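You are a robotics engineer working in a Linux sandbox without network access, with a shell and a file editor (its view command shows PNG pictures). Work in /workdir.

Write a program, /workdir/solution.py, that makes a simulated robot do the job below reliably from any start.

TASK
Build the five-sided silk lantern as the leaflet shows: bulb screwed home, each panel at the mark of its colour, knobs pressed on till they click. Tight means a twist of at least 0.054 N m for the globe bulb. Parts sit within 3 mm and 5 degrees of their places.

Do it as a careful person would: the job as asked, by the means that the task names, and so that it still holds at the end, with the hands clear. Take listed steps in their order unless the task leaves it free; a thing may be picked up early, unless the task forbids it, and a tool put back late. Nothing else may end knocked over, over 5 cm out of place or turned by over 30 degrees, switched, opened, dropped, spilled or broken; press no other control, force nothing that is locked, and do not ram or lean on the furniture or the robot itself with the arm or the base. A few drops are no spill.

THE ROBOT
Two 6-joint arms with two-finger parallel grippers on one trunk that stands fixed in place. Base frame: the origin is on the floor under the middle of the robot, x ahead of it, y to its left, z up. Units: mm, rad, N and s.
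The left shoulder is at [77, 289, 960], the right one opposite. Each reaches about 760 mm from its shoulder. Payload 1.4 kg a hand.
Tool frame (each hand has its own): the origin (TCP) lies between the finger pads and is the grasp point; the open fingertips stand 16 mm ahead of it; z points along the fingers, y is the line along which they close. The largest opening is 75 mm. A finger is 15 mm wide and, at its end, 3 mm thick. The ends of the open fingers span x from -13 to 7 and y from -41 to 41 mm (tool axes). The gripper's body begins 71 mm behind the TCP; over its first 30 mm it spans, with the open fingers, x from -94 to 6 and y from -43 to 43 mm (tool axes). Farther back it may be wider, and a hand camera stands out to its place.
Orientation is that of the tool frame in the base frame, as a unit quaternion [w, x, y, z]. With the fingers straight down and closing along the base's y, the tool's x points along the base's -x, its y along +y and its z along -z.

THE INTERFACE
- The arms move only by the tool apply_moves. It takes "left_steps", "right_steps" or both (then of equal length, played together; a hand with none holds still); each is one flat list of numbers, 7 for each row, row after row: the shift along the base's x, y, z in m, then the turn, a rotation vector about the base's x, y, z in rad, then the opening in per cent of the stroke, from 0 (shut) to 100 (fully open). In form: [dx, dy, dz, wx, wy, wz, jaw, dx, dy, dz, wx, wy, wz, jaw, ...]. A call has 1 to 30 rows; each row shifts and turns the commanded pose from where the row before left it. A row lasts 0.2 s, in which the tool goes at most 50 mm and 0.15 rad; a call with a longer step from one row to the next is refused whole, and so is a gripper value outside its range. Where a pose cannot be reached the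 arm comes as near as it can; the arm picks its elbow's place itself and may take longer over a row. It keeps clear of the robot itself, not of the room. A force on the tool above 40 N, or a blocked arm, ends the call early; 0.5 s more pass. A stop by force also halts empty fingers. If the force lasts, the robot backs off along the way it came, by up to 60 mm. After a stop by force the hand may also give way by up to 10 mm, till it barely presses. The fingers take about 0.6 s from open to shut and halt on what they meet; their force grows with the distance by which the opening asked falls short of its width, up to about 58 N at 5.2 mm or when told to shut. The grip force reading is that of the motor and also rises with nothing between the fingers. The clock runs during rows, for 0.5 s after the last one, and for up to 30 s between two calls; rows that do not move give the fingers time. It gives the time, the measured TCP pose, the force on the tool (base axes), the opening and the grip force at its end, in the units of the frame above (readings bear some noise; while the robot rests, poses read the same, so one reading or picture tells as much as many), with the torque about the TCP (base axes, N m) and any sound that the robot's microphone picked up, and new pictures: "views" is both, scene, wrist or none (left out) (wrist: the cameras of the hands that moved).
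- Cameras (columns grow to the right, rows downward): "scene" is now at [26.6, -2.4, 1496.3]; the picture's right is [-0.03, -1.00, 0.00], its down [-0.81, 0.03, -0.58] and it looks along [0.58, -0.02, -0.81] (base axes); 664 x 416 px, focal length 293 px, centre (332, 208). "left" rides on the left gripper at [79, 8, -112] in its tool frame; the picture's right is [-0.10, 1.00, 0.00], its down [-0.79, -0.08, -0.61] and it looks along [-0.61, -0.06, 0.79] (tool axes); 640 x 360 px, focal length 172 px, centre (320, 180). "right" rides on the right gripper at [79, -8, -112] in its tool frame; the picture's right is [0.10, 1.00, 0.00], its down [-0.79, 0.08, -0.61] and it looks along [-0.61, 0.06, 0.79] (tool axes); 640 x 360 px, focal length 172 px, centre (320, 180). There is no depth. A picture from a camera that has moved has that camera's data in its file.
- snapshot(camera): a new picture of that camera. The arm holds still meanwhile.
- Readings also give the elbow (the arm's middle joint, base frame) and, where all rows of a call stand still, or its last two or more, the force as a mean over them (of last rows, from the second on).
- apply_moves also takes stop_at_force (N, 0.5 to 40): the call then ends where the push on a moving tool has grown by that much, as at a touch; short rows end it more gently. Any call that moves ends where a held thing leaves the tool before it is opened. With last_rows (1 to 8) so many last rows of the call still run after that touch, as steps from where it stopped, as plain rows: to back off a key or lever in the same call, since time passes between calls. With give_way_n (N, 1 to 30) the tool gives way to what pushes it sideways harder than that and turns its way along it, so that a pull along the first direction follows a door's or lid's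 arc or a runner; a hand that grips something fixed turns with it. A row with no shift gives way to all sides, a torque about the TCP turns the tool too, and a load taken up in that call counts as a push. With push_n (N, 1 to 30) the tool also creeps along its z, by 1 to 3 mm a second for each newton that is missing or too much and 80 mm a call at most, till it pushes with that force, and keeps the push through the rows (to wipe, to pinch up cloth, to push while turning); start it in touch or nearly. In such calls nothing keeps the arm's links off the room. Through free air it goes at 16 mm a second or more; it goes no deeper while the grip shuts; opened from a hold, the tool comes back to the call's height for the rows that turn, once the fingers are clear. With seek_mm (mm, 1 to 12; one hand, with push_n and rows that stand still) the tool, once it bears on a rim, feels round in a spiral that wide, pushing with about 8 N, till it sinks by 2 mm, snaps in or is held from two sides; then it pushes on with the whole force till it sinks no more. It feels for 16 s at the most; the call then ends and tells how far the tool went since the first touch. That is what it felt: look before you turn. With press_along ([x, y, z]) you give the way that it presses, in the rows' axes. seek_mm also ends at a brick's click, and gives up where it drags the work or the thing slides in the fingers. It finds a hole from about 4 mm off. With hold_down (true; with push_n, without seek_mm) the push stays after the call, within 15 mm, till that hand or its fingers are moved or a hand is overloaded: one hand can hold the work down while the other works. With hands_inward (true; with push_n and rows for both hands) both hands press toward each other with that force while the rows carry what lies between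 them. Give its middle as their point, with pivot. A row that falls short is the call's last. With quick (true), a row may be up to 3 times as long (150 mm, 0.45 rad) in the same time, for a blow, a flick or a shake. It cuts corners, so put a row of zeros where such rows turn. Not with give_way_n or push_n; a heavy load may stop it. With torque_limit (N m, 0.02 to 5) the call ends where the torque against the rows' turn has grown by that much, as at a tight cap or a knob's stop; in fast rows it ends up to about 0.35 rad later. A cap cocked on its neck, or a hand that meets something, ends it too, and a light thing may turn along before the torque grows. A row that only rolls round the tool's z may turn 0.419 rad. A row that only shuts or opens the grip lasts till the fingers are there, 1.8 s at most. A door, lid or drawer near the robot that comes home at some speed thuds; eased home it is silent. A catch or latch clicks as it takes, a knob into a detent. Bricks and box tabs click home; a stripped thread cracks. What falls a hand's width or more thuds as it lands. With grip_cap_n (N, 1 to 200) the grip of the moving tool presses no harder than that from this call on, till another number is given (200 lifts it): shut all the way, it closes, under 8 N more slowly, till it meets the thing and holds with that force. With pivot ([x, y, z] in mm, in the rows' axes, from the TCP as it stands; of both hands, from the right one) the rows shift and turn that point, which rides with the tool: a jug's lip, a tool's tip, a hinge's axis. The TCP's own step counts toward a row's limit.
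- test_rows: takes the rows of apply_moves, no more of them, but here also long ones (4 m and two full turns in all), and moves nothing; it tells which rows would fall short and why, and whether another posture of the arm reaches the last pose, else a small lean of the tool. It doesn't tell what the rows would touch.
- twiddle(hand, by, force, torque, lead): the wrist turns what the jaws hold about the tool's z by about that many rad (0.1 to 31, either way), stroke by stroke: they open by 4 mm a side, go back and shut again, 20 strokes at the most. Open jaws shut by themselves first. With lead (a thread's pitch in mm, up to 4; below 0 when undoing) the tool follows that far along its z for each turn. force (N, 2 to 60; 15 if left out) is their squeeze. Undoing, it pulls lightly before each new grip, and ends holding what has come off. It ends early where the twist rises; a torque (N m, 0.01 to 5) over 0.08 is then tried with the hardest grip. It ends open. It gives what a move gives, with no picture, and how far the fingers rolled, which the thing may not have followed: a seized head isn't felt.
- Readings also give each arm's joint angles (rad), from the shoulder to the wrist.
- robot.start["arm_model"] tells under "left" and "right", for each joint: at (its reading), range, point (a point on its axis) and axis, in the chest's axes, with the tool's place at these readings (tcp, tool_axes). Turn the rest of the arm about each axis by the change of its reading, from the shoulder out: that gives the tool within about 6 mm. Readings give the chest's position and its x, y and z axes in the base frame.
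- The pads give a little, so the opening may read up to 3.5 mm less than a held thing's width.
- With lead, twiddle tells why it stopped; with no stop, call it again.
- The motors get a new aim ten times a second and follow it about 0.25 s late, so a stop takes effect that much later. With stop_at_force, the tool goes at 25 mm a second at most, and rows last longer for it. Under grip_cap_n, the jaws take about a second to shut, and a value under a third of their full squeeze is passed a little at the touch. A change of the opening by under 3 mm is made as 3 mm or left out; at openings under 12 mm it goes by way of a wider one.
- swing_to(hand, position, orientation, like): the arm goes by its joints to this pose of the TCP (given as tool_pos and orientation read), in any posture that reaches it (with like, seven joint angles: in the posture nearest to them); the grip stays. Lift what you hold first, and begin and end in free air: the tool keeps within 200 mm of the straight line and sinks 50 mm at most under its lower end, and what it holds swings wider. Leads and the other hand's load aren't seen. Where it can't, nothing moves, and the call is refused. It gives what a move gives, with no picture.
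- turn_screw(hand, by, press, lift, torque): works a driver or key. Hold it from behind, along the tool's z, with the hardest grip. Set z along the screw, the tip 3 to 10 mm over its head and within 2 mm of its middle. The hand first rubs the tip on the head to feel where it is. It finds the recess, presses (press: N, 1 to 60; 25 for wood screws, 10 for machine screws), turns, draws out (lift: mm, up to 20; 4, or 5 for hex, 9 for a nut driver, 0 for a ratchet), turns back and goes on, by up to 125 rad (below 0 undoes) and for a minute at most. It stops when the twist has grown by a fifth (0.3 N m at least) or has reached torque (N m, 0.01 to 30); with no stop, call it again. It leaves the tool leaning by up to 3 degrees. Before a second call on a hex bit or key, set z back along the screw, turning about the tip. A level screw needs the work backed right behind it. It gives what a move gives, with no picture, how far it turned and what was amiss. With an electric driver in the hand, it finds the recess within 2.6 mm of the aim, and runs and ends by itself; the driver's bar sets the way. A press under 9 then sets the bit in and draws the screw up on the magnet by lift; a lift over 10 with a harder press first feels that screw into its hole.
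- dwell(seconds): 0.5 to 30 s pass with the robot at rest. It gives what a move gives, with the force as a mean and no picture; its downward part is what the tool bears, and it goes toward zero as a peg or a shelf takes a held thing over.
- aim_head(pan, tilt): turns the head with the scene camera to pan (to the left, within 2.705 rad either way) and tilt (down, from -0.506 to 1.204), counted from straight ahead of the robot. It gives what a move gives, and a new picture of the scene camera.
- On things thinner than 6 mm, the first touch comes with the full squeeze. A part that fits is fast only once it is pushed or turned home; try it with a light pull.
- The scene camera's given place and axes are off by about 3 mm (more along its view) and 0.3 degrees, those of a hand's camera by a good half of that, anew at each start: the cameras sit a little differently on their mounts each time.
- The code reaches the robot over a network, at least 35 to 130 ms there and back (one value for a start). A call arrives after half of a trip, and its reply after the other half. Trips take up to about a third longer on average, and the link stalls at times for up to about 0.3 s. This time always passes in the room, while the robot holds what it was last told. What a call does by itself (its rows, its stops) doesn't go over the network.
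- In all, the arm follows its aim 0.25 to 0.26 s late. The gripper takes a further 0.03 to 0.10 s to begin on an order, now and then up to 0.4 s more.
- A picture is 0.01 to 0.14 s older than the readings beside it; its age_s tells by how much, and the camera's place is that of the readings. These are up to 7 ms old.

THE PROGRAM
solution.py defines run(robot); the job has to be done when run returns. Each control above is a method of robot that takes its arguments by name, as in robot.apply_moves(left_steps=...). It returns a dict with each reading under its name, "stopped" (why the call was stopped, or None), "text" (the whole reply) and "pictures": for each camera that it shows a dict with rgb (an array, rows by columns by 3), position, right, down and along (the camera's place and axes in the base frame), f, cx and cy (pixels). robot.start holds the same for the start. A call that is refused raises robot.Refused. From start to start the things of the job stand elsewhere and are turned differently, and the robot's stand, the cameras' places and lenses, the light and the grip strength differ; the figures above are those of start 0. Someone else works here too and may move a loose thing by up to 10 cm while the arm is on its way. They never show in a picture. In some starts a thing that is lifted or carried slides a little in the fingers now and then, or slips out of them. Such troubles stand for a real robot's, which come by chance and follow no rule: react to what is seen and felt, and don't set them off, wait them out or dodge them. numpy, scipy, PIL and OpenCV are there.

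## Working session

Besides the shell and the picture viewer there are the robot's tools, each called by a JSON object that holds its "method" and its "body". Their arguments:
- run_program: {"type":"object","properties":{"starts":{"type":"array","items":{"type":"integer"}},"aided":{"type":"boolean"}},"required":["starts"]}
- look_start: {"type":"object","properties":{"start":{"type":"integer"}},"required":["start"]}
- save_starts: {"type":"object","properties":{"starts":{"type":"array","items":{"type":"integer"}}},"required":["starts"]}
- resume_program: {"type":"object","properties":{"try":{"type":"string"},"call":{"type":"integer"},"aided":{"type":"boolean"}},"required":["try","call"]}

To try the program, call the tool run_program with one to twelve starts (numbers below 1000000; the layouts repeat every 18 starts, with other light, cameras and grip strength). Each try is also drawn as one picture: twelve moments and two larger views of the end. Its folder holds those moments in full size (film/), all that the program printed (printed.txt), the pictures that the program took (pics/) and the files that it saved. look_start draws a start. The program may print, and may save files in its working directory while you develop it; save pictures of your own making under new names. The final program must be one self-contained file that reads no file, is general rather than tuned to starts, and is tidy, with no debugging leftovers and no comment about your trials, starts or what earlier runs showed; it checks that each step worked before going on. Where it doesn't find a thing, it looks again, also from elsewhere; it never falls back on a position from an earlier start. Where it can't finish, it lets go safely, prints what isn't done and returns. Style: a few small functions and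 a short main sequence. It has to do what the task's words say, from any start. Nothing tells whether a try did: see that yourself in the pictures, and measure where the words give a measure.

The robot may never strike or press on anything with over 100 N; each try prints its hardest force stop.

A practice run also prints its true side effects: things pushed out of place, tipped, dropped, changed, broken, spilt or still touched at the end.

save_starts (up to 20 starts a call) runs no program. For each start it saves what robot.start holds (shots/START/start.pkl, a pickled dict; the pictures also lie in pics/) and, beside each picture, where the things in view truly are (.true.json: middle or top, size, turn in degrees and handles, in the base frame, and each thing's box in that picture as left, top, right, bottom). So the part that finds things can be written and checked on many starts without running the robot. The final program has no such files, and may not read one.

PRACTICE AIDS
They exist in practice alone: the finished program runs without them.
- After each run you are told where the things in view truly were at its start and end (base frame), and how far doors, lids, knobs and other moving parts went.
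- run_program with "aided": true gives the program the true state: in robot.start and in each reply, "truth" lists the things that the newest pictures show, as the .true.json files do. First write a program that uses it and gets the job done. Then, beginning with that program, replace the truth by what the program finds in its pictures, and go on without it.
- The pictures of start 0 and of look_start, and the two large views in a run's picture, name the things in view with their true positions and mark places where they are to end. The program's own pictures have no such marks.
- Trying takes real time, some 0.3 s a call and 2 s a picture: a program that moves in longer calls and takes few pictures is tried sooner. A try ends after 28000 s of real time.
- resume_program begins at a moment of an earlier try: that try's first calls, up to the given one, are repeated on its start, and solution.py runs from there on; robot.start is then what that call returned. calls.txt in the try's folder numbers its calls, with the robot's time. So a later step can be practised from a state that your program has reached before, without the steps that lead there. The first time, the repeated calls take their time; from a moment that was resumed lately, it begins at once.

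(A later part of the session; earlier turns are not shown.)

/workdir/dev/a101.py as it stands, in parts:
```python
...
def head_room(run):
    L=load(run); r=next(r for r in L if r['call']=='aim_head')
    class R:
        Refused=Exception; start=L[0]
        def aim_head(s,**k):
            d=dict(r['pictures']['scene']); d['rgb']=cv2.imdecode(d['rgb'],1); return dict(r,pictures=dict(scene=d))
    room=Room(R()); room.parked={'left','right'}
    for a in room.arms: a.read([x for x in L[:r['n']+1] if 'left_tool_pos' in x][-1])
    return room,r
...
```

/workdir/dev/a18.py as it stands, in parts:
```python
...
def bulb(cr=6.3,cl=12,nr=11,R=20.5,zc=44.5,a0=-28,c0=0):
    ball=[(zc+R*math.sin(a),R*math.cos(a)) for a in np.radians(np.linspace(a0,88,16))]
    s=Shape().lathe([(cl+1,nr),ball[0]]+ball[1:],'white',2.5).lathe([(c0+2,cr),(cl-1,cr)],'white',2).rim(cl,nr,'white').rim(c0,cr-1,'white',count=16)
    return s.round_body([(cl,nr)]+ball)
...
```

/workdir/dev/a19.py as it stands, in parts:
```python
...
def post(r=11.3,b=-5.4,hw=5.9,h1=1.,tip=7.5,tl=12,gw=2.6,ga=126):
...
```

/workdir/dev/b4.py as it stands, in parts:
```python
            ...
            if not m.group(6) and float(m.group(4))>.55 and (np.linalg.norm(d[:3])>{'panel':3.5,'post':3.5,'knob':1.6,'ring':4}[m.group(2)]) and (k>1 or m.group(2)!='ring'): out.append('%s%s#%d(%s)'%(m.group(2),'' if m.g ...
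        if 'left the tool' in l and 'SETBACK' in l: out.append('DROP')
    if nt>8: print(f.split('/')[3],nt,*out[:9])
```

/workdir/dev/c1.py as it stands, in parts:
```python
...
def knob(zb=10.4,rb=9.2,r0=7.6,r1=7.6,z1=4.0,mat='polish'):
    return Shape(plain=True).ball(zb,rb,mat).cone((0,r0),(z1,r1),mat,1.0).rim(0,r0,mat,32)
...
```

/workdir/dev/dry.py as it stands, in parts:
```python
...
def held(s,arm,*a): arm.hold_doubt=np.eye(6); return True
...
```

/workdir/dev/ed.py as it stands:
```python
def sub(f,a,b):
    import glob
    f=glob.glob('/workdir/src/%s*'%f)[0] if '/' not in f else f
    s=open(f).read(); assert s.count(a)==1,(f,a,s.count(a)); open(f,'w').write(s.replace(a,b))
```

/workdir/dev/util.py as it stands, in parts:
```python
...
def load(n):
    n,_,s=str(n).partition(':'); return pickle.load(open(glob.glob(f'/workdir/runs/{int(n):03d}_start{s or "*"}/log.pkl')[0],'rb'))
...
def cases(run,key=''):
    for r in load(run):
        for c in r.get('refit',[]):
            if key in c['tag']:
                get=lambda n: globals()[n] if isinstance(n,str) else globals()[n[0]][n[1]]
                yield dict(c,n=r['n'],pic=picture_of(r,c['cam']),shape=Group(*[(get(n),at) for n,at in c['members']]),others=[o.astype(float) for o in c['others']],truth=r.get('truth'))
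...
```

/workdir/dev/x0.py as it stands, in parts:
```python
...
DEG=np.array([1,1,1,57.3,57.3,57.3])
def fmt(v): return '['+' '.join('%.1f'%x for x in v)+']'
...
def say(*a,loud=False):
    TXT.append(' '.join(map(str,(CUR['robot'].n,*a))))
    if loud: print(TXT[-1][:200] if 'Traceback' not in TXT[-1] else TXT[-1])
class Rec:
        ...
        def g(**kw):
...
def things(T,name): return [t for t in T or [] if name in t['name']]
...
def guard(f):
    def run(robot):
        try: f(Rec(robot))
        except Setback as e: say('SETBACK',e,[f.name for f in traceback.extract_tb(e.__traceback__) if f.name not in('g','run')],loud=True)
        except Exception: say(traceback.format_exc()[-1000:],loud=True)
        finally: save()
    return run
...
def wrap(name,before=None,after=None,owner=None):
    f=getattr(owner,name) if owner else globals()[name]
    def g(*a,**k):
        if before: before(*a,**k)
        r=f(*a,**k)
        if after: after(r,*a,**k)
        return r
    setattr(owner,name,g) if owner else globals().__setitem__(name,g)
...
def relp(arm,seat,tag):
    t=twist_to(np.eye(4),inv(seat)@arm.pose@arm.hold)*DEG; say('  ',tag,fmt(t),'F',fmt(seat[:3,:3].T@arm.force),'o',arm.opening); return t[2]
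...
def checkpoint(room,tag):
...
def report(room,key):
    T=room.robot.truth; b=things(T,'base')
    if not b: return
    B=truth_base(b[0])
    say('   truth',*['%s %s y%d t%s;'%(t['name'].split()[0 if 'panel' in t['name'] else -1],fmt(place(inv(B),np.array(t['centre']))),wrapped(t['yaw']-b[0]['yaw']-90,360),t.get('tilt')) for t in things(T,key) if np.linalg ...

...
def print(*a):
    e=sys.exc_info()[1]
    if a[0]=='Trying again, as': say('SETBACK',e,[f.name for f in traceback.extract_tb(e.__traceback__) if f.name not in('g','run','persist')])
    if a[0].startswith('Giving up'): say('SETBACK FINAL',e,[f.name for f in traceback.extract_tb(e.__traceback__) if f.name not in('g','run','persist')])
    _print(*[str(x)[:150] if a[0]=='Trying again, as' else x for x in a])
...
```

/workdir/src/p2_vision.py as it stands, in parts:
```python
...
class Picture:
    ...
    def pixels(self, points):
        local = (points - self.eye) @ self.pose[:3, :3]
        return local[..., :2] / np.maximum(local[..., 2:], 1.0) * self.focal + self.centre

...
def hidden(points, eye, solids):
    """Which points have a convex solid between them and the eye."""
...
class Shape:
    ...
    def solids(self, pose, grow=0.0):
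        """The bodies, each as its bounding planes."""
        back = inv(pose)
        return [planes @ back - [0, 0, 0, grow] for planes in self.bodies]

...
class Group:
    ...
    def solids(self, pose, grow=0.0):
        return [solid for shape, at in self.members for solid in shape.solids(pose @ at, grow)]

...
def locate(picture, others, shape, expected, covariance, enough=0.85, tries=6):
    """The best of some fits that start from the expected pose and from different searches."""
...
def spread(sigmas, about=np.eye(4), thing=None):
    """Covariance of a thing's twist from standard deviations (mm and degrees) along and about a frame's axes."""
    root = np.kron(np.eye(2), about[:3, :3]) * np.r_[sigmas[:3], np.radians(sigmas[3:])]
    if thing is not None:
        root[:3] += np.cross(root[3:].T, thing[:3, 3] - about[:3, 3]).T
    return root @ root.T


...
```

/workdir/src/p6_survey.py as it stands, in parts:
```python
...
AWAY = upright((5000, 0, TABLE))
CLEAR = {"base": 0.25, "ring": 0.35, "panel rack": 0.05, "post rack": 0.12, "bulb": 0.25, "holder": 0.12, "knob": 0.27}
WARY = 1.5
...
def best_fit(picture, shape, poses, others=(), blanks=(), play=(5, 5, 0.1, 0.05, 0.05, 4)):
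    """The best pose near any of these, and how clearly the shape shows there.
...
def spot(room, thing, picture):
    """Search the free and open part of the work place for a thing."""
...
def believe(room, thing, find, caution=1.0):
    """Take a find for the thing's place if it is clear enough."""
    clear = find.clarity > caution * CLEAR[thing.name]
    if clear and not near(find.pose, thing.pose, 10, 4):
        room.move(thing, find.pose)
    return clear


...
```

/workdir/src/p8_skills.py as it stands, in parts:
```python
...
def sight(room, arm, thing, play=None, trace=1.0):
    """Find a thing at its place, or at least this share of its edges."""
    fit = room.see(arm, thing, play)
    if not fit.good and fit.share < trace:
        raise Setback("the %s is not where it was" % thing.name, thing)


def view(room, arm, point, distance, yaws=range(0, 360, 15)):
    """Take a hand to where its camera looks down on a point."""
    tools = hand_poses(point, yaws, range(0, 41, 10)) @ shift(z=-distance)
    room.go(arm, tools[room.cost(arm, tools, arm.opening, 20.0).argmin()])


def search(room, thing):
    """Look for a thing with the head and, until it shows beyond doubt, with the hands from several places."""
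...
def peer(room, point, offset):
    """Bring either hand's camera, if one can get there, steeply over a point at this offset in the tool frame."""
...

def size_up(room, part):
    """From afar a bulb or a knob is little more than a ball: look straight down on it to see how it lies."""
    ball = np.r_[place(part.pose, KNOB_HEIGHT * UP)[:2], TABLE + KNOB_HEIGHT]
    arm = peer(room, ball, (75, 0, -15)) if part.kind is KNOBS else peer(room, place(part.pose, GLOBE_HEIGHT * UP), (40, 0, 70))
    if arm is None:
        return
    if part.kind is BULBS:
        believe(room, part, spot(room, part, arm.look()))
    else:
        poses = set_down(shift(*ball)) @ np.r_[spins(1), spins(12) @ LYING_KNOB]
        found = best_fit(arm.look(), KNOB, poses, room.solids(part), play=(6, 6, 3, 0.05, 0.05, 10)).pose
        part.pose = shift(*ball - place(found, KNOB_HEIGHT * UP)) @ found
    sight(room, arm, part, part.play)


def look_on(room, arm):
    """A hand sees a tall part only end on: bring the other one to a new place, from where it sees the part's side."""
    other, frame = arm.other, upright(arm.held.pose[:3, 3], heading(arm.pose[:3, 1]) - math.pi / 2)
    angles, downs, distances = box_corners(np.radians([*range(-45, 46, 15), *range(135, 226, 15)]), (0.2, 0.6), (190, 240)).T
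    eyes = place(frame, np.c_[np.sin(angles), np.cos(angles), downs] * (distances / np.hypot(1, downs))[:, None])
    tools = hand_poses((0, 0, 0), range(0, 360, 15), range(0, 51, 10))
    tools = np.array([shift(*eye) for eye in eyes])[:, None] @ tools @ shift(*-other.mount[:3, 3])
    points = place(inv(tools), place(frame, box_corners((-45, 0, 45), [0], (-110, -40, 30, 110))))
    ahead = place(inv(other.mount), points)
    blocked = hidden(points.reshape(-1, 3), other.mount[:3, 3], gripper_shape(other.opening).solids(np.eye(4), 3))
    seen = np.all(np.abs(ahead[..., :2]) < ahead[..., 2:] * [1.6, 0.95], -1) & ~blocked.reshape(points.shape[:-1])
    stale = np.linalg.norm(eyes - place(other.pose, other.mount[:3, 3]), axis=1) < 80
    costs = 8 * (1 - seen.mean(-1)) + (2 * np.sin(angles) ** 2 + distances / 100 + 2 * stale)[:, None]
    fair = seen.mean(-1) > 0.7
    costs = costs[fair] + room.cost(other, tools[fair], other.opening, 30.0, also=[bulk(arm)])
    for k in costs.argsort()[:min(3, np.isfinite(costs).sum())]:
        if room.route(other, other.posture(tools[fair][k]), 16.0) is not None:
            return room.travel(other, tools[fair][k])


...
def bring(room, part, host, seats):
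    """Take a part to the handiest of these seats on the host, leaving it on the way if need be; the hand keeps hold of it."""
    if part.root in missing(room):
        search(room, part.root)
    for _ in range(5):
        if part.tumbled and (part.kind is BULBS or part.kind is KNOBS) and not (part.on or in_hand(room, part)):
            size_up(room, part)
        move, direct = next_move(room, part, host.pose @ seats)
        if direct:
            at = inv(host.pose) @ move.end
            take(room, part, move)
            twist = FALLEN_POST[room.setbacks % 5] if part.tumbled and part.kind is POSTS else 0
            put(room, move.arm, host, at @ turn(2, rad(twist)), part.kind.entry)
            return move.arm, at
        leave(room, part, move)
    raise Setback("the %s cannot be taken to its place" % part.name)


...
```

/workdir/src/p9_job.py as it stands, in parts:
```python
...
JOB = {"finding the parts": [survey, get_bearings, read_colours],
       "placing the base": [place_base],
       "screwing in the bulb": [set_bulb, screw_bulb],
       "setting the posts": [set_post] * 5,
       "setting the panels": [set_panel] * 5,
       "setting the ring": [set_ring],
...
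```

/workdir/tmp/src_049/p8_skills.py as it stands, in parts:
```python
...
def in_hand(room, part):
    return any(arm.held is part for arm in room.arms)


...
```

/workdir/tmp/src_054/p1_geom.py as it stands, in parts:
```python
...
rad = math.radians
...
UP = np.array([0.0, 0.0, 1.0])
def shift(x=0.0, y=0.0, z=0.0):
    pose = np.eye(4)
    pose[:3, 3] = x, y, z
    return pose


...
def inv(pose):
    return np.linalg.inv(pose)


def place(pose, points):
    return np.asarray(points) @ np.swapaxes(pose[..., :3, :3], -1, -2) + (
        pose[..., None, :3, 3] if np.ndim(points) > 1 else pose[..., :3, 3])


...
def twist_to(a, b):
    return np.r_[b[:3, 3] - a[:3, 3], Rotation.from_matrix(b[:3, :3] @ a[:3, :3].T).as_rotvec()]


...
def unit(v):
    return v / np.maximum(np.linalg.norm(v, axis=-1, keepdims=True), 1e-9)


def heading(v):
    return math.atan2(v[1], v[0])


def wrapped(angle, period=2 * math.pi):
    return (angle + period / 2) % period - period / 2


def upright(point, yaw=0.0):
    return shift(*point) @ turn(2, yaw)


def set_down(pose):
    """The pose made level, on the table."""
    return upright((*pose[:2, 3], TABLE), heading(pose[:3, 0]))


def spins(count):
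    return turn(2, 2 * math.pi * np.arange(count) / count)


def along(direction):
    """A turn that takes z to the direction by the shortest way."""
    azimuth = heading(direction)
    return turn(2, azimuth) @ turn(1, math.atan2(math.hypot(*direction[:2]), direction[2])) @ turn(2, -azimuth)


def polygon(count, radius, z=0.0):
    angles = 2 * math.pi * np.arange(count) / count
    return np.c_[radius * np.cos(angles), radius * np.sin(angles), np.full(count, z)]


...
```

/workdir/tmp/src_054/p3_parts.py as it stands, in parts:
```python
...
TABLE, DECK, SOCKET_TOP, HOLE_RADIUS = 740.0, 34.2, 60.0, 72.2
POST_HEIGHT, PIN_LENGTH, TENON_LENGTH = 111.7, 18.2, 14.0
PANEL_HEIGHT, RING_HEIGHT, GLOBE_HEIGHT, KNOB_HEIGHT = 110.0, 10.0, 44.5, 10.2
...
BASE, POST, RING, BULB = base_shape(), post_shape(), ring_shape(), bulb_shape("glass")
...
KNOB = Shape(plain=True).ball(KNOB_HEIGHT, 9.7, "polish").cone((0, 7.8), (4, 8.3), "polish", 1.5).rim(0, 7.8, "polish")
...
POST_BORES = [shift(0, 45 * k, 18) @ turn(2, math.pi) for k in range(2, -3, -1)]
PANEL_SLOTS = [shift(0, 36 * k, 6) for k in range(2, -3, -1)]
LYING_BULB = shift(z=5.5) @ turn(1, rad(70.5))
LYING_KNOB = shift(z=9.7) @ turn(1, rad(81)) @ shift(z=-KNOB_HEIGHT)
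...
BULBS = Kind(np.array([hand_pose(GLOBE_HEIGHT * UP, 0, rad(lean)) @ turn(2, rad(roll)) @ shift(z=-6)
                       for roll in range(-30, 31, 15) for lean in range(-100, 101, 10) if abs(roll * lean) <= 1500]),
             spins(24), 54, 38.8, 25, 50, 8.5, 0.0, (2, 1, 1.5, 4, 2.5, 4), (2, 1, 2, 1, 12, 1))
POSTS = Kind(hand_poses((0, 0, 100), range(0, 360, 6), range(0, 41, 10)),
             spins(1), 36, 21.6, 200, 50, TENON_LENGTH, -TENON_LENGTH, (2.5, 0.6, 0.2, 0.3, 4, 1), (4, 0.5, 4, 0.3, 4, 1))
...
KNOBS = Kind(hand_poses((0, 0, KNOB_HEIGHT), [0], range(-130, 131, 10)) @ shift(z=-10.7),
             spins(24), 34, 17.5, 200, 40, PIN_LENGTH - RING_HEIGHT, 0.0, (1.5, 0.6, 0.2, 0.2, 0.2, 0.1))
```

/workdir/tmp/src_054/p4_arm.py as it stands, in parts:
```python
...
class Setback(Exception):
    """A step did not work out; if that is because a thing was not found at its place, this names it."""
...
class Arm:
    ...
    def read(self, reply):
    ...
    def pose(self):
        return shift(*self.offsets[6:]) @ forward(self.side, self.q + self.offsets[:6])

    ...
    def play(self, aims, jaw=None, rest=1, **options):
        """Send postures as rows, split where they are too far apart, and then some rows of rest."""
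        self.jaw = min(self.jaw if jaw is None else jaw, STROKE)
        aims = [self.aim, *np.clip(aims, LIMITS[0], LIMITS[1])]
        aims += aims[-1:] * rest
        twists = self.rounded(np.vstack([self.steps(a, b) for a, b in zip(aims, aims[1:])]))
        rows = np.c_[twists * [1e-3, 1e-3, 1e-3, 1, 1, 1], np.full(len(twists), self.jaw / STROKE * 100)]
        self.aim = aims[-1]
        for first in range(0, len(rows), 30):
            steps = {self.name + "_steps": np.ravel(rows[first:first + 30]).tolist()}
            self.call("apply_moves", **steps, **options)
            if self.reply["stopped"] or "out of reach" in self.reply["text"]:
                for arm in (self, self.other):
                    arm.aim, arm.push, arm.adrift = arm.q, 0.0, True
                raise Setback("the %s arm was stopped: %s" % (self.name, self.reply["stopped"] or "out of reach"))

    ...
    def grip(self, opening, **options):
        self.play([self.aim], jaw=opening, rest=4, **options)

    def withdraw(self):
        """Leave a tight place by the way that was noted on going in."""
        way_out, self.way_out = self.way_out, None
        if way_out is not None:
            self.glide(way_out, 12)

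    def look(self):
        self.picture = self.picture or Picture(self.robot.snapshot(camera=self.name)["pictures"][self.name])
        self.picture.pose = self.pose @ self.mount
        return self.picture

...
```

View /workdir/tmp/b.png

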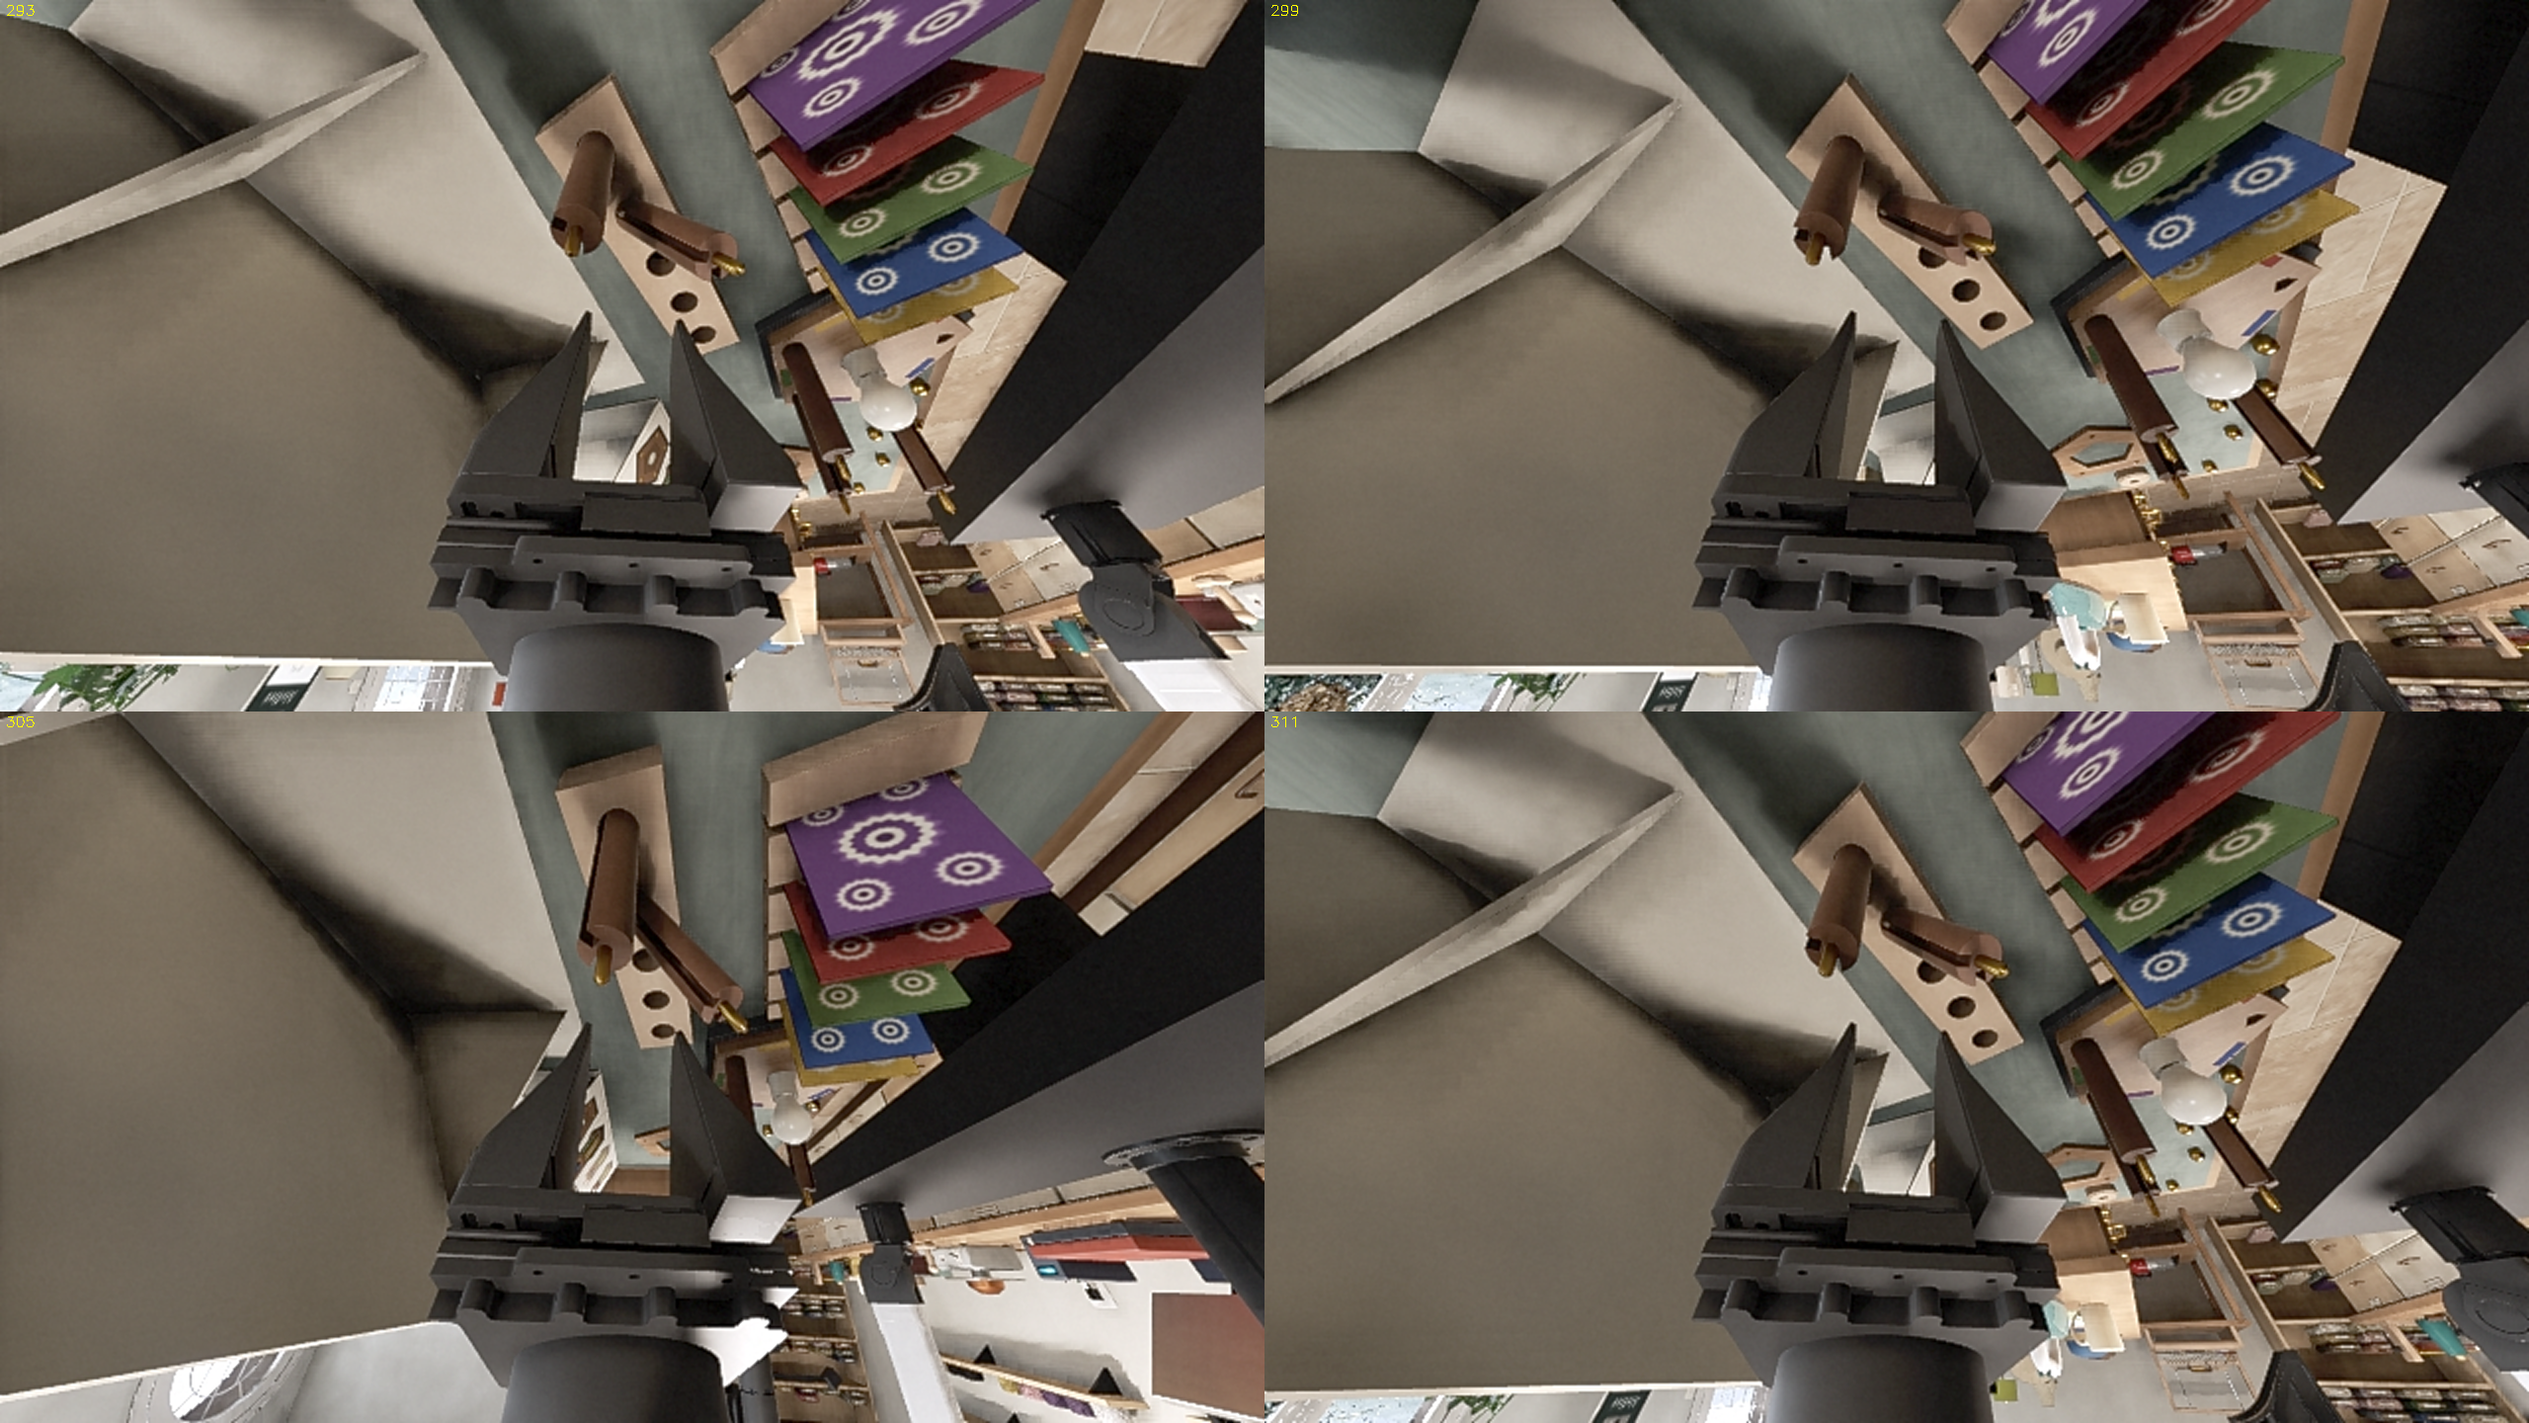

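```bash
cd /workdir/dev; cat > a103.py <<'EOF'
from util import *
for c in cases('54:84','see post'):
    if c['n']>290 and c['n']<345 and c['tag'].endswith('post'):
        out=[]
        for play in ((2,2,4,15,15,8),(2,2,5,20,20,8)):
            E=c['E']; t=time.time()
            f=locate(c['pic'],c['others'],c['shape'],E,spread(play))
            ax=f.pose[:3,2]; R=Rotation.from_rotvec(unit(np.cross(ax,UP))*math.acos(ax[2])).as_matrix()@f.pose[:3,:3]
            out.append('%d/%.2f mid %s tilt %.0f spin %.0f %.1fs'%(f.count,f.share,place(f.pose,58*UP).round(),math.degrees(math.acos(ax[2])),math.degrees(heading(R[:,0])),time.time()-t))
        print(c['n'],round(math.degrees(heading(E[:3,0]))),*out,sep=' | ')
EOF
OMP_NUM_THREADS=1 python a103.py; cat > a104.py <<'EOF'
from util import *
import re
for f in sorted(glob.glob('../runs/0[345]*_start*/say.txt')):
    T=open(f).read().split('\n')
    ds=[k for k,l in enumerate(T) if 'left the tool' in l and 'apply_moves' in l]
    if not ds: continue
    L={r['n']:r for r in pickle.load(open(f.replace('say.txt','log.pkl'),'rb'))}
    for k in ds:
        n=int(T[k].split()[0]); g=[l for l in T[:k] if ' gripped ' in l]; tk=[l for l in T[:k] if ' TAKE ' in l]
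        if not g or n-int(g[-1].split()[0])>12: continue
        m=int(g[-1].split()[0]); arm='left' if 'left hand' in T[k] else 'right'
        pr=max(j for j in L if j<n and arm+'_tool_pos' in L[j])
        p=lambda j: np.array(L[j][arm+'_tool_pos'])-L[m][arm+'_tool_pos']
        print(f.split('/')[2],tk[-1].split()[2],'calls',n-m,re.search(r'row \d+',T[k])[0],'before',p(pr).round(),'at',p(n).round(),'dt %.1f %.1f'%(L[pr]['time']-L[m]['time'],L[n]['time']-L[m]['time']),'t',L[n]['time'])
EOF
python a104.py
```

```text
293 | -172 | 64/0.87 mid [ 432. -223.  813.] tilt 24 spin -172 0.3s | 81/0.70 mid [ 424. -208.  815.] tilt 24 spin -163 0.4s
299 | -172 | 51/0.62 mid [ 429. -218.  816.] tilt 22 spin -172 0.4s | 49/0.57 mid [ 429. -218.  816.] tilt 22 spin -172 0.5s
305 | -172 | 75/0.74 mid [ 423. -206.  813.] tilt 25 spin -162 0.5s | 74/0.73 mid [ 423. -206.  814.] tilt 25 spin -162 0.5s
311 | -172 | 64/0.81 mid [ 430. -221.  815.] tilt 26 spin -172 0.3s | 64/0.81 mid [ 430. -221.  815.] tilt 26 spin -172 0.4s
317 | -172 | 64/0.55 mid [ 423. -208.  814.] tilt 24 spin -162 0.5s | 21/0.73 mid [ 426. -219.  811.] tilt 23 spin -172 0.5s
323 | -172 | 69/0.74 mid [ 423. -206.  814.] tilt 24 spin -163 0.6s | 76/0.80 mid [ 422. -207.  816.] tilt 24 spin -163 0.5s
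329 | -172 | 14/0.60 mid [ 429. -222.  810.] tilt 23 spin -172 0.5s | 45/0.54 mid [ 428. -222.  812.] tilt 25 spin -171 0.4s
335 | -172 | 14/0.52 mid [ 426. -219.  812.] tilt 23 spin -172 0.6s | 15/0.54 mid [ 426. -219.  812.] tilt 23 spin -172 0.5s
341 | -172 | 65/0.80 mid [ 434. -218.  817.] tilt 19 spin -172 0.5s | 67/0.81 mid [ 434. -218.  818.] tilt 19 spin -172 0.5s
036_start3 base calls 12 row 19 before [-9. 29.  6.] at [9. 4. 6.] dt 17.4 21.6 t 87.0
038_start10 knob calls 1 row 3 before [0. 0. 0.] at [ 2. -2. 29.] dt 0.0 1.4 t 853.8
040_start10 ring calls 3 row 5 before [ 0. -0. 36.] at [  18. -117.  142.] dt 1.5 4.4 t 871.4
042_start5 knob calls 3 row 11 before [ 0.  1. 41.] at [  39. -216.  213.] dt 1.5 4.9 t 944.4
045_start14 knob calls 3 row 6 before [ 2.  1. 38.] at [ 42. -47. 187.] dt 1.6 3.9 t 1075.3
045_start16 post calls 1 row 6 before [0. 0. 0.] at [ 0.  0. 43.] dt 0.0 1.8 t 531.9
048_start29 ring calls 1 row 5 before [0. 0. 0.] at [ 1.  0. 36.] dt 0.0 1.7 t 914.8
048_start29 knob calls 3 row 7 before [ 0. -0. 39.] at [ 64. -49. 191.] dt 1.6 3.9 t 1192.6
052_start48 knob calls 3 row 10 before [ 5. -1. 42.] at [ 43. -58. 115.] dt 1.5 4.4 t 1231.6
052_start48 knob calls 3 row 11 before [ 1. -0. 38.] at [37. 40. 30.] dt 1.6 4.9 t 1301.8
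052_start50 ring calls 3 row 5 before [-3.  2. 36.] at [ -0. -18. 188.] dt 1.6 3.9 t 847.7
052_start50 knob calls 3 row 7 before [ 0. -1. 36.] at [ 11.  -4. 193.] dt 1.7 4.7 t 1064.1
054_start84 post calls 1 row 6 before [0. 0. 0.] at [-0. -0. 49.] dt 0.0 2.0 t 512.9
```

```bash
cd /workdir/dev; sed -n 90,175p ../src/p1*.py; cat > a105.py <<'EOF'
from util import *
def groove_turn(picture,pose,dbg=False):
    points=place(pose,polygon(120,9,POST_HEIGHT+0.3))
    colours=cv2.remap(picture.rgb,picture.pixels(points)[None].astype(np.float32),None,cv2.INTER_LINEAR)[0]
    odd=np.linalg.norm(np.log((colours+8)/np.median(colours+8,0)),axis=1)*~hidden(points,picture.eye,POST.solids(pose,0.2)[1:3])
    odd=np.convolve(np.tile(odd,3),np.hanning(11),'same')[120:240]
    m=np.sqrt(np.roll(odd,42)*np.roll(odd,-42))
    return wrapped(3*m.argmax(),360),m.max()
if __name__=='__main__':
  for run in sys.argv[1:]:
    out=[]
    for c in cases(run,'see post'):
        if c['tag'].endswith('post') and c['share']>0.5 and c['pose'][2,3]<765:
            d=place(inv(c['pose']),c['pic'].eye)-POST_HEIGHT*UP
            a,m=groove_turn(c['pic'],c['pose']); out.append('%d(%.1f,%d°)'%(a,m,math.degrees(math.acos(unit(d)[2]))))
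    print(run,*out)
EOF
OMP_NUM_THREADS=1 python a105.py 54:72 54:73 54:74 54:77 54:80 54:83 54:86 54:89 53:54 53:55 53:57
```

```text
def along(direction):
    """A turn that takes z to the direction by the shortest way."""
    azimuth = heading(direction)
    return turn(2, azimuth) @ turn(1, math.atan2(math.hypot(*direction[:2]), direction[2])) @ turn(2, -azimuth)


def polygon(count, radius, z=0.0):
    angles = 2 * math.pi * np.arange(count) / count
    return np.c_[radius * np.cos(angles), radius * np.sin(angles), np.full(count, z)]


def rectangle(xs, ys, z=0.0):
    return np.array([[xs[0], ys[0], z], [xs[1], ys[0], z], [xs[1], ys[1], z], [xs[0], ys[1], z]], float)


def box_corners(xs, ys, zs):
    return np.array(list(itertools.product(xs, ys, zs)), float)


# ---------------------------------------------------------------- arm kinematics

JOINTS = [0, 1, 3, 4, 5, 6]
LIMITS = np.array([[-2.58, -1.53, 0.45, -1.535, 0.04, -2.059], [3.01, 2.05, 3.05, 1.535, 3.1, 2.059]])
UPPER_ARM, FOREARM, WRIST_DROP = 264.0, (245.0, 60.0), 74.0
TOOL = turn(1, math.pi) @ shift(44.0, 0.0, 166.3)


def hand_pose(point, yaw, lean=0.0):
    """Tool pose with the fingers down and the camera behind; lean tips the fingers towards yaw."""
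    return upright(point, yaw) @ turn(1, math.pi - lean)


def hand_poses(point, yaws, leans):
    """The tool poses for all pairs of these yaws and leans, in degrees."""
    return hand_pose(point, *np.radians(list(itertools.product(yaws, leans))).T)


def shoulder(side):
    return np.array([60.0, 300.0 * side, 960.0])


def links(side, q):
    """Frames of the six joints and of the tool; side is +1 for left, and q may be an array of postures."""
    q = np.moveaxis(np.asarray(q), -1, 0)
    steps = [shift(*shoulder(side)) @ turn(2, -side * q[0]),
             shift(x=20) @ turn(1, q[1]),
             shift(z=UPPER_ARM) @ turn(1, q[2] - math.pi / 2),
             shift(FOREARM[0], 0, FOREARM[1]) @ turn(1, q[3] - math.pi / 2),
             shift(z=-WRIST_DROP) @ turn(0, side * (q[4] - math.pi / 2)),
             turn(2, side * q[5]), TOOL]
    return list(itertools.accumulate(steps, np.matmul))


def forward(side, q):
    return links(side, q)[-1]


def jacobian(side, q):
    *frames, tool = links(side, q)
    axes = [f[:3, k] * s for f, k, s in zip(frames, (2, 1, 1, 1, 0, 2), (-side, 1, 1, 1, side, side))]
    return np.array([np.r_[np.cross(a, tool[:3, 3] - f[:3, 3]), a] for a, f in zip(axes, frames)]).T


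def inverse(side, pose):
    """Joint angles for a tool pose (or an array of them); the arm is stretched where it is too far."""
    wrist = pose @ inv(TOOL)
    x, y, z = np.moveaxis(wrist[..., :3, 3] - shoulder(side), -1, 0)
    azimuth = np.arctan2(y, x)
    m = turn(2, -azimuth) @ wrist
    pitch = np.arctan2(m[..., 0, 2], m[..., 2, 2])
    out, up = np.hypot(x, y) - 20 + WRIST_DROP * np.sin(pitch), z + WRIST_DROP * np.cos(pitch)
    fore = math.hypot(*FOREARM)
    bend = np.arccos(np.clip((out ** 2 + up ** 2 - UPPER_ARM ** 2 - fore ** 2) / (2 * UPPER_ARM * fore), -1, 1))
    q2 = np.arctan2(out, up) - np.arctan2(fore * np.sin(bend), UPPER_ARM + fore * np.cos(bend))
    q3 = bend + heading(FOREARM)
    return np.stack([-side * azimuth, q2, q3, pitch + math.pi - q2 - q3,
                     math.pi / 2 - side * np.arcsin(np.clip(m[..., 1, 2], -1, 1)),
                     side * np.arctan2(m[..., 1, 0], m[..., 1, 1])], -1)


def leeway(q):
    """How far the posture is from the nearest joint limit."""
    return np.minimum(q - LIMITS[0], LIMITS[1] - q).min(-1)


54:72 117(3.0,66°) -3(4.8,71°) 114(2.9,64°) 108(7.4,70°) -108(2.5,65°) -21(4.2,71°) -36(4.5,70°) -126(2.8,71°) -3(4.7,73°) -3(3.6,56°) -6(4.0,61°) 0(3.0,57°) 18(4.1,60°)
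54:73 6(17.3,36°) -3(17.4,41°) 6(7.2,38°) 6(9.9,40°) 0(12.8,35°) -3(10.0,40°) 0(9.6,28°) 0(9.1,30°) 90(6.1,33°) 99(3.4,41°)
54:74 9(9.1,28°) 6(8.9,30°) 117(4.6,46°) 117(4.8,51°) 12(2.6,50°) -87(2.9,50°) -3(4.9,47°) 0(6.7,50°) 0(4.4,50°) 0(6.6,50°)
54:77 -6(7.0,26°) -3(9.0,29°) 0(10.9,34°) 0(11.3,40°) -6(8.9,28°) -6(9.1,29°) 12(3.2,45°) 12(6.9,50°) 0(5.9,46°) 0(9.6,51°)
54:80 -3(12.4,37°) -6(10.5,40°) 0(10.6,33°) 0(9.1,40°) -3(6.4,37°) -6(7.9,40°) -114(2.8,37°) 24(4.7,40°) -3(6.1,36°) 0(8.8,40°)
54:83 -117(2.8,48°) -99(3.7,51°) 3(9.5,46°) -3(11.9,51°) -18(3.7,47°) -21(2.3,50°) 12(3.9,46°) 168(2.3,49°) 0(6.0,47°) 0(5.8,50°) 0(5.5,48°) 0(9.4,51°)
54:86 -6(7.5,26°) -3(9.9,29°) -3(9.1,34°) 0(13.0,39°) 12(2.4,40°) 12(3.6,40°) 0(15.2,45°) 0(16.7,50°) 3(3.8,47°) 3(6.0,50°)
54:89 -9(5.8,57°) -9(6.8,60°) -3(6.2,56°) -3(9.6,63°) -9(5.7,57°) -12(6.6,59°) 120(3.9,54°) 120(3.9,61°) -108(2.9,48°) -24(4.3,51°) -3(4.5,48°) 0(8.1,50°)
53:54 57(1.4,69°) 117(4.1,71°) 0(5.5,66°) 105(6.9,71°) -24(3.0,68°) 48(4.9,71°) -6(3.6,66°) 48(2.9,72°) -18(3.1,57°) 84(2.4,61°) 3(2.8,57°) 18(3.6,61°)
53:55 3(11.7,38°) 3(12.5,41°) 6(6.7,38°) 6(8.1,41°) 0(12.6,36°) 0(10.7,40°) -3(8.9,29°) -3(9.2,29°) 6(5.9,36°) 6(7.5,40°)
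53:57 -3(5.0,26°) -3(7.4,28°) -6(5.3,38°) -111(5.5,40°) 3(10.2,34°) 3(11.9,39°) -9(4.4,39°) -6(6.1,42°) 6(6.0,24°) 3(8.3,33°)
```

```bash
cd /workdir/dev; cat > a103.py <<'EOF'
from util import *
LEAN=[shift(z=tilt/3)@along(p) for tilt,count in ((0,1),(13,6),(26,12)) for p in polygon(count,math.tan(rad(tilt)),1)]
def test(c):
    E=c['E']; t=time.time(); LEAN=[shift(z=tilt/3)@along(p) for tilt,count in ((0,1),(13,6),(26,12)) for p in polygon(count,math.tan(rad(tilt)),1)]
    fs=[best_fit(c['pic'],POST,[E@l],c['others'],play=(2,2,2,6,6,8)) for l in LEAN]
    fs.sort(key=lambda f:-f.clarity); out=[]; seen=[]
    for f in fs:
        m=place(f.pose,58*UP)
        if any(np.linalg.norm(m-s)<6 for s in seen): continue
        seen.append(m)
        ax=f.pose[:3,2]; R=Rotation.from_rotvec(unit(np.cross(ax,UP))*math.acos(min(ax[2],1))).as_matrix()@f.pose[:3,:3]
        out.append('%.2f mid %s tilt %.0f spin %.0f'%(f.clarity,m.round(),math.degrees(math.acos(min(ax[2],1))),math.degrees(heading(R[:,0]))))
    print(c['n'],round(math.degrees(heading(E[:3,0]))),*out[:2],'%.1fs'%(time.time()-t),sep=' | ',flush=True)
for c in cases('54:84','see post'):
    if c['n']<345 and c['tag'].endswith('post') and c['E'][2,3]<765: test(c)
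EOF
OMP_NUM_THREADS=1 python a103.py
```

```text
191 | -172 | 0.42 mid [425. -70. 818.] tilt 1 spin -165 | 0.16 mid [423. -66. 824.] tilt 4 spin -165 | 3.1s
194 | -172 | 0.54 mid [426. -70. 815.] tilt 0 spin -171 | 0.52 mid [426. -71. 822.] tilt 2 spin -172 | 2.6s
223 | -172 | 0.70 mid [ 436. -135.  821.] tilt 22 spin -177 | 0.56 mid [ 433. -114.  816.] tilt 1 spin -172 | 3.2s
225 | -172 | 0.49 mid [ 433. -115.  818.] tilt 2 spin -173 | 0.28 mid [ 437. -136.  820.] tilt 23 spin -166 | 3.4s
252 | -172 | 0.59 mid [ 436. -155.  824.] tilt 4 spin 156 | 0.47 mid [ 437. -159.  815.] tilt 1 spin -149 | 3.4s
254 | -172 | 0.41 mid [ 437. -155.  819.] tilt 3 spin -173 | 0.23 mid [ 436. -149.  823.] tilt 8 spin 165 | 3.3s
281 | -172 | 0.74 mid [ 442. -201.  816.] tilt 0 spin -168 | 0.68 mid [ 441. -204.  824.] tilt 4 spin -166 | 2.7s
284 | -172 | 0.69 mid [ 443. -201.  816.] tilt 0 spin -169 | 0.64 mid [ 441. -204.  822.] tilt 3 spin -169 | 3.1s
293 | -172 | 0.43 mid [ 420. -207.  819.] tilt 26 spin -163 | 0.34 mid [ 433. -222.  816.] tilt 26 spin -177 | 3.3s
299 | -172 | 0.34 mid [ 419. -207.  820.] tilt 25 spin 171 | 0.13 mid [ 424. -212.  816.] tilt 25 spin -157 | 3.6s
305 | -172 | 0.46 mid [ 420. -205.  818.] tilt 26 spin -163 | 0.37 mid [ 451. -225.  820.] tilt 22 spin -174 | 3.3s
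311 | -172 | 0.41 mid [ 420. -207.  820.] tilt 26 spin -163 | 0.24 mid [ 426. -218.  820.] tilt 27 spin -174 | 3.6s
317 | -172 | 0.38 mid [ 423. -219.  819.] tilt 27 spin -172 | 0.33 mid [ 419. -206.  819.] tilt 25 spin -158 | 3.2s
323 | -172 | 0.54 mid [ 420. -207.  820.] tilt 25 spin -163 | 0.36 mid [ 423. -206.  813.] tilt 24 spin -163 | 3.2s
329 | -172 | 0.41 mid [ 420. -207.  820.] tilt 26 spin -163 | 0.36 mid [ 430. -221.  816.] tilt 26 spin -169 | 3.4s
335 | -172 | 0.32 mid [ 419. -207.  820.] tilt 26 spin 171 | 0.13 mid [ 423. -213.  817.] tilt 26 spin -174 | 3.5s
341 | -172 | 0.49 mid [ 420. -208.  820.] tilt 25 spin -162 | 0.20 mid [ 437. -216.  819.] tilt 16 spin -172 | 3.4s
```

```bash
cd /workdir/dev; cat > t.py <<'EOF'
from ed import sub
sub('p3','''PANEL_SLOTS =''','''LEANING_POSTS = np.array([shift(z=tilt / 3) @ along(axis) for tilt, count in ((0, 1), (13, 6), (26, 12))
                          for axis in polygon(count, math.tan(rad(tilt)), 1)])
PANEL_SLOTS =''')
sub('p6','''CLEAR = {"base": 0.25, "ring": 0.35, "panel rack": 0.05, "post rack": 0.12, "bulb": 0.25, "holder": 0.12, "knob": 0.27}''',
'''CLEAR = {"base": 0.25, "ring": 0.35, "panel rack": 0.05, "post rack": 0.12, "post": 0.2, "bulb": 0.25, "holder": 0.12,
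         "knob": 0.27}''')
s=open('/workdir/src/p8_skills.py').read()
a=s.index('def size_up(room, part):'); b=s.index('def look_on(')
s=s[:a]+'''def size_up_bulb(room, bulb):
    """From afar a bulb is little more than a ball: look straight down on it to see how it lies."""
    globe = place(bulb.pose, GLOBE_HEIGHT * UP)
    arm = peer(room, globe, (40, 0, 70))
    if arm:
        believe(room, bulb, spot(room, bulb, arm.look()))
        sight(room, arm, bulb, bulb.play)
        if np.linalg.norm(place(bulb.pose, GLOBE_HEIGHT * UP) - globe) > 25:
            raise Setback("the bulb lies elsewhere than it seemed")


def size_up_knob(room, knob):
    """Look straight down on a knob to see whether it stands or lies, and which way."""
    ball = np.r_[place(knob.pose, KNOB_HEIGHT * UP)[:2], TABLE + KNOB_HEIGHT]
    arm = peer(room, ball, (75, 0, -15))
    if arm:
        poses = set_down(shift(*ball)) @ np.r_[spins(1), spins(12) @ LYING_KNOB]
        found = best_fit(arm.look(), KNOB, poses, room.solids(knob), play=(6, 6, 3, 0.05, 0.05, 10)).pose
        knob.pose = shift(*ball - place(found, KNOB_HEIGHT * UP)) @ found
        sight(room, arm, knob, knob.play)


def size_up_post(room, post):
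    """A post that has fallen back may lean in its bore."""
    arm, rack, bore = room.right, post.on, POST_BORES[room.posts.index(post)]
    view(room, arm, place(rack.pose @ bore, POST_HEIGHT * UP), 80)
    sight(room, arm, rack)
    poses = upright((rack.pose @ bore)[:3, 3], heading(post.pose[:3, 0])) @ LEANING_POSTS
    believe(room, post, best_fit(arm.look(), POST, poses, room.solids(post, grow=3), play=(2, 2, 2, 6, 6, 1)))


def size_up(room, part):
    """Have a close look at a part that may have rolled or fallen."""
    if part.kind is POSTS and part.on not in (None, room.base):
        size_up_post(room, part)
    elif part.kind is BULBS and not part.on:
        size_up_bulb(room, part)
    elif part.kind is KNOBS and not part.on:
        size_up_knob(room, part)


'''+s[b:]
open('/workdir/src/p8_skills.py','w').write(s)
sub('p8','''        if part.tumbled and (part.kind is BULBS or part.kind is KNOBS) and not (part.on or in_hand(room, part)):''','''        if part.tumbled and not in_hand(room, part):''')
EOF
python t.py; cat > e24.py <<'EOF'
exec_src=None
def _after(r,room,f):
    if f.__name__.startswith(('set','screw','place')): report(room,f.__name__.split('_')[1])
    checkpoint(room,'s%d'%CUR.setdefault('k',0)); CUR['k']+=1
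wrap('size_up',lambda room,b: CUR.__setitem__('b',b.pose),lambda r,room,b: say('  size_up',fmt(twist_to(CUR['b'],b.pose)*DEG),[(t['centre'],t['yaw'],t['tilt']) for t in things(room.robot.truth,b.name) if np.linalg.norm(np.array(t['centre'][:2])-place(b.pose,58*UP)[:2])<30],'mine',fmt(place(b.pose,58*UP)),loud=b.name=='post'))
wrap('take_aim',None,lambda r,room,arm,*a,**k: relp(arm,CUR['seat'](),'aimed') if CUR.get('seat') else None)
wrap('persist',None,_after)
_put=put
def put(room,arm,host,at,entry):
    if arm.held.name=='post' and room.setbacks==0:
        k=CUR['kc']=CUR.get('kc',0)+1
        arm.way_out=shift(*np.random.default_rng(k+int(arm.pose[0,3])).normal(0,1.5,2),-5*(k%3))@arm.way_out; arm.withdraw(); say('INJECT drop',fmt(arm.pose[:3,3])); arm.grip(26); raise Setback('injected')
    _put(room,arm,host,at,entry)
for k in list(JOB)[4:]: del JOB[k]
JOB['screwing in the bulb']=[set_bulb]*0
run=guard(run)
EOF
./mk.sh e20; OMP_NUM_THREADS=1 python smoke.py 30 | tail -3; ./mk.sh e24; cat /tmp/bash_jobs.1000/f764f0645071/rc
```

```text
smoke ok 34
cat: /tmp/bash_jobs.1000/f764f0645071/rc: No such file or directory
```

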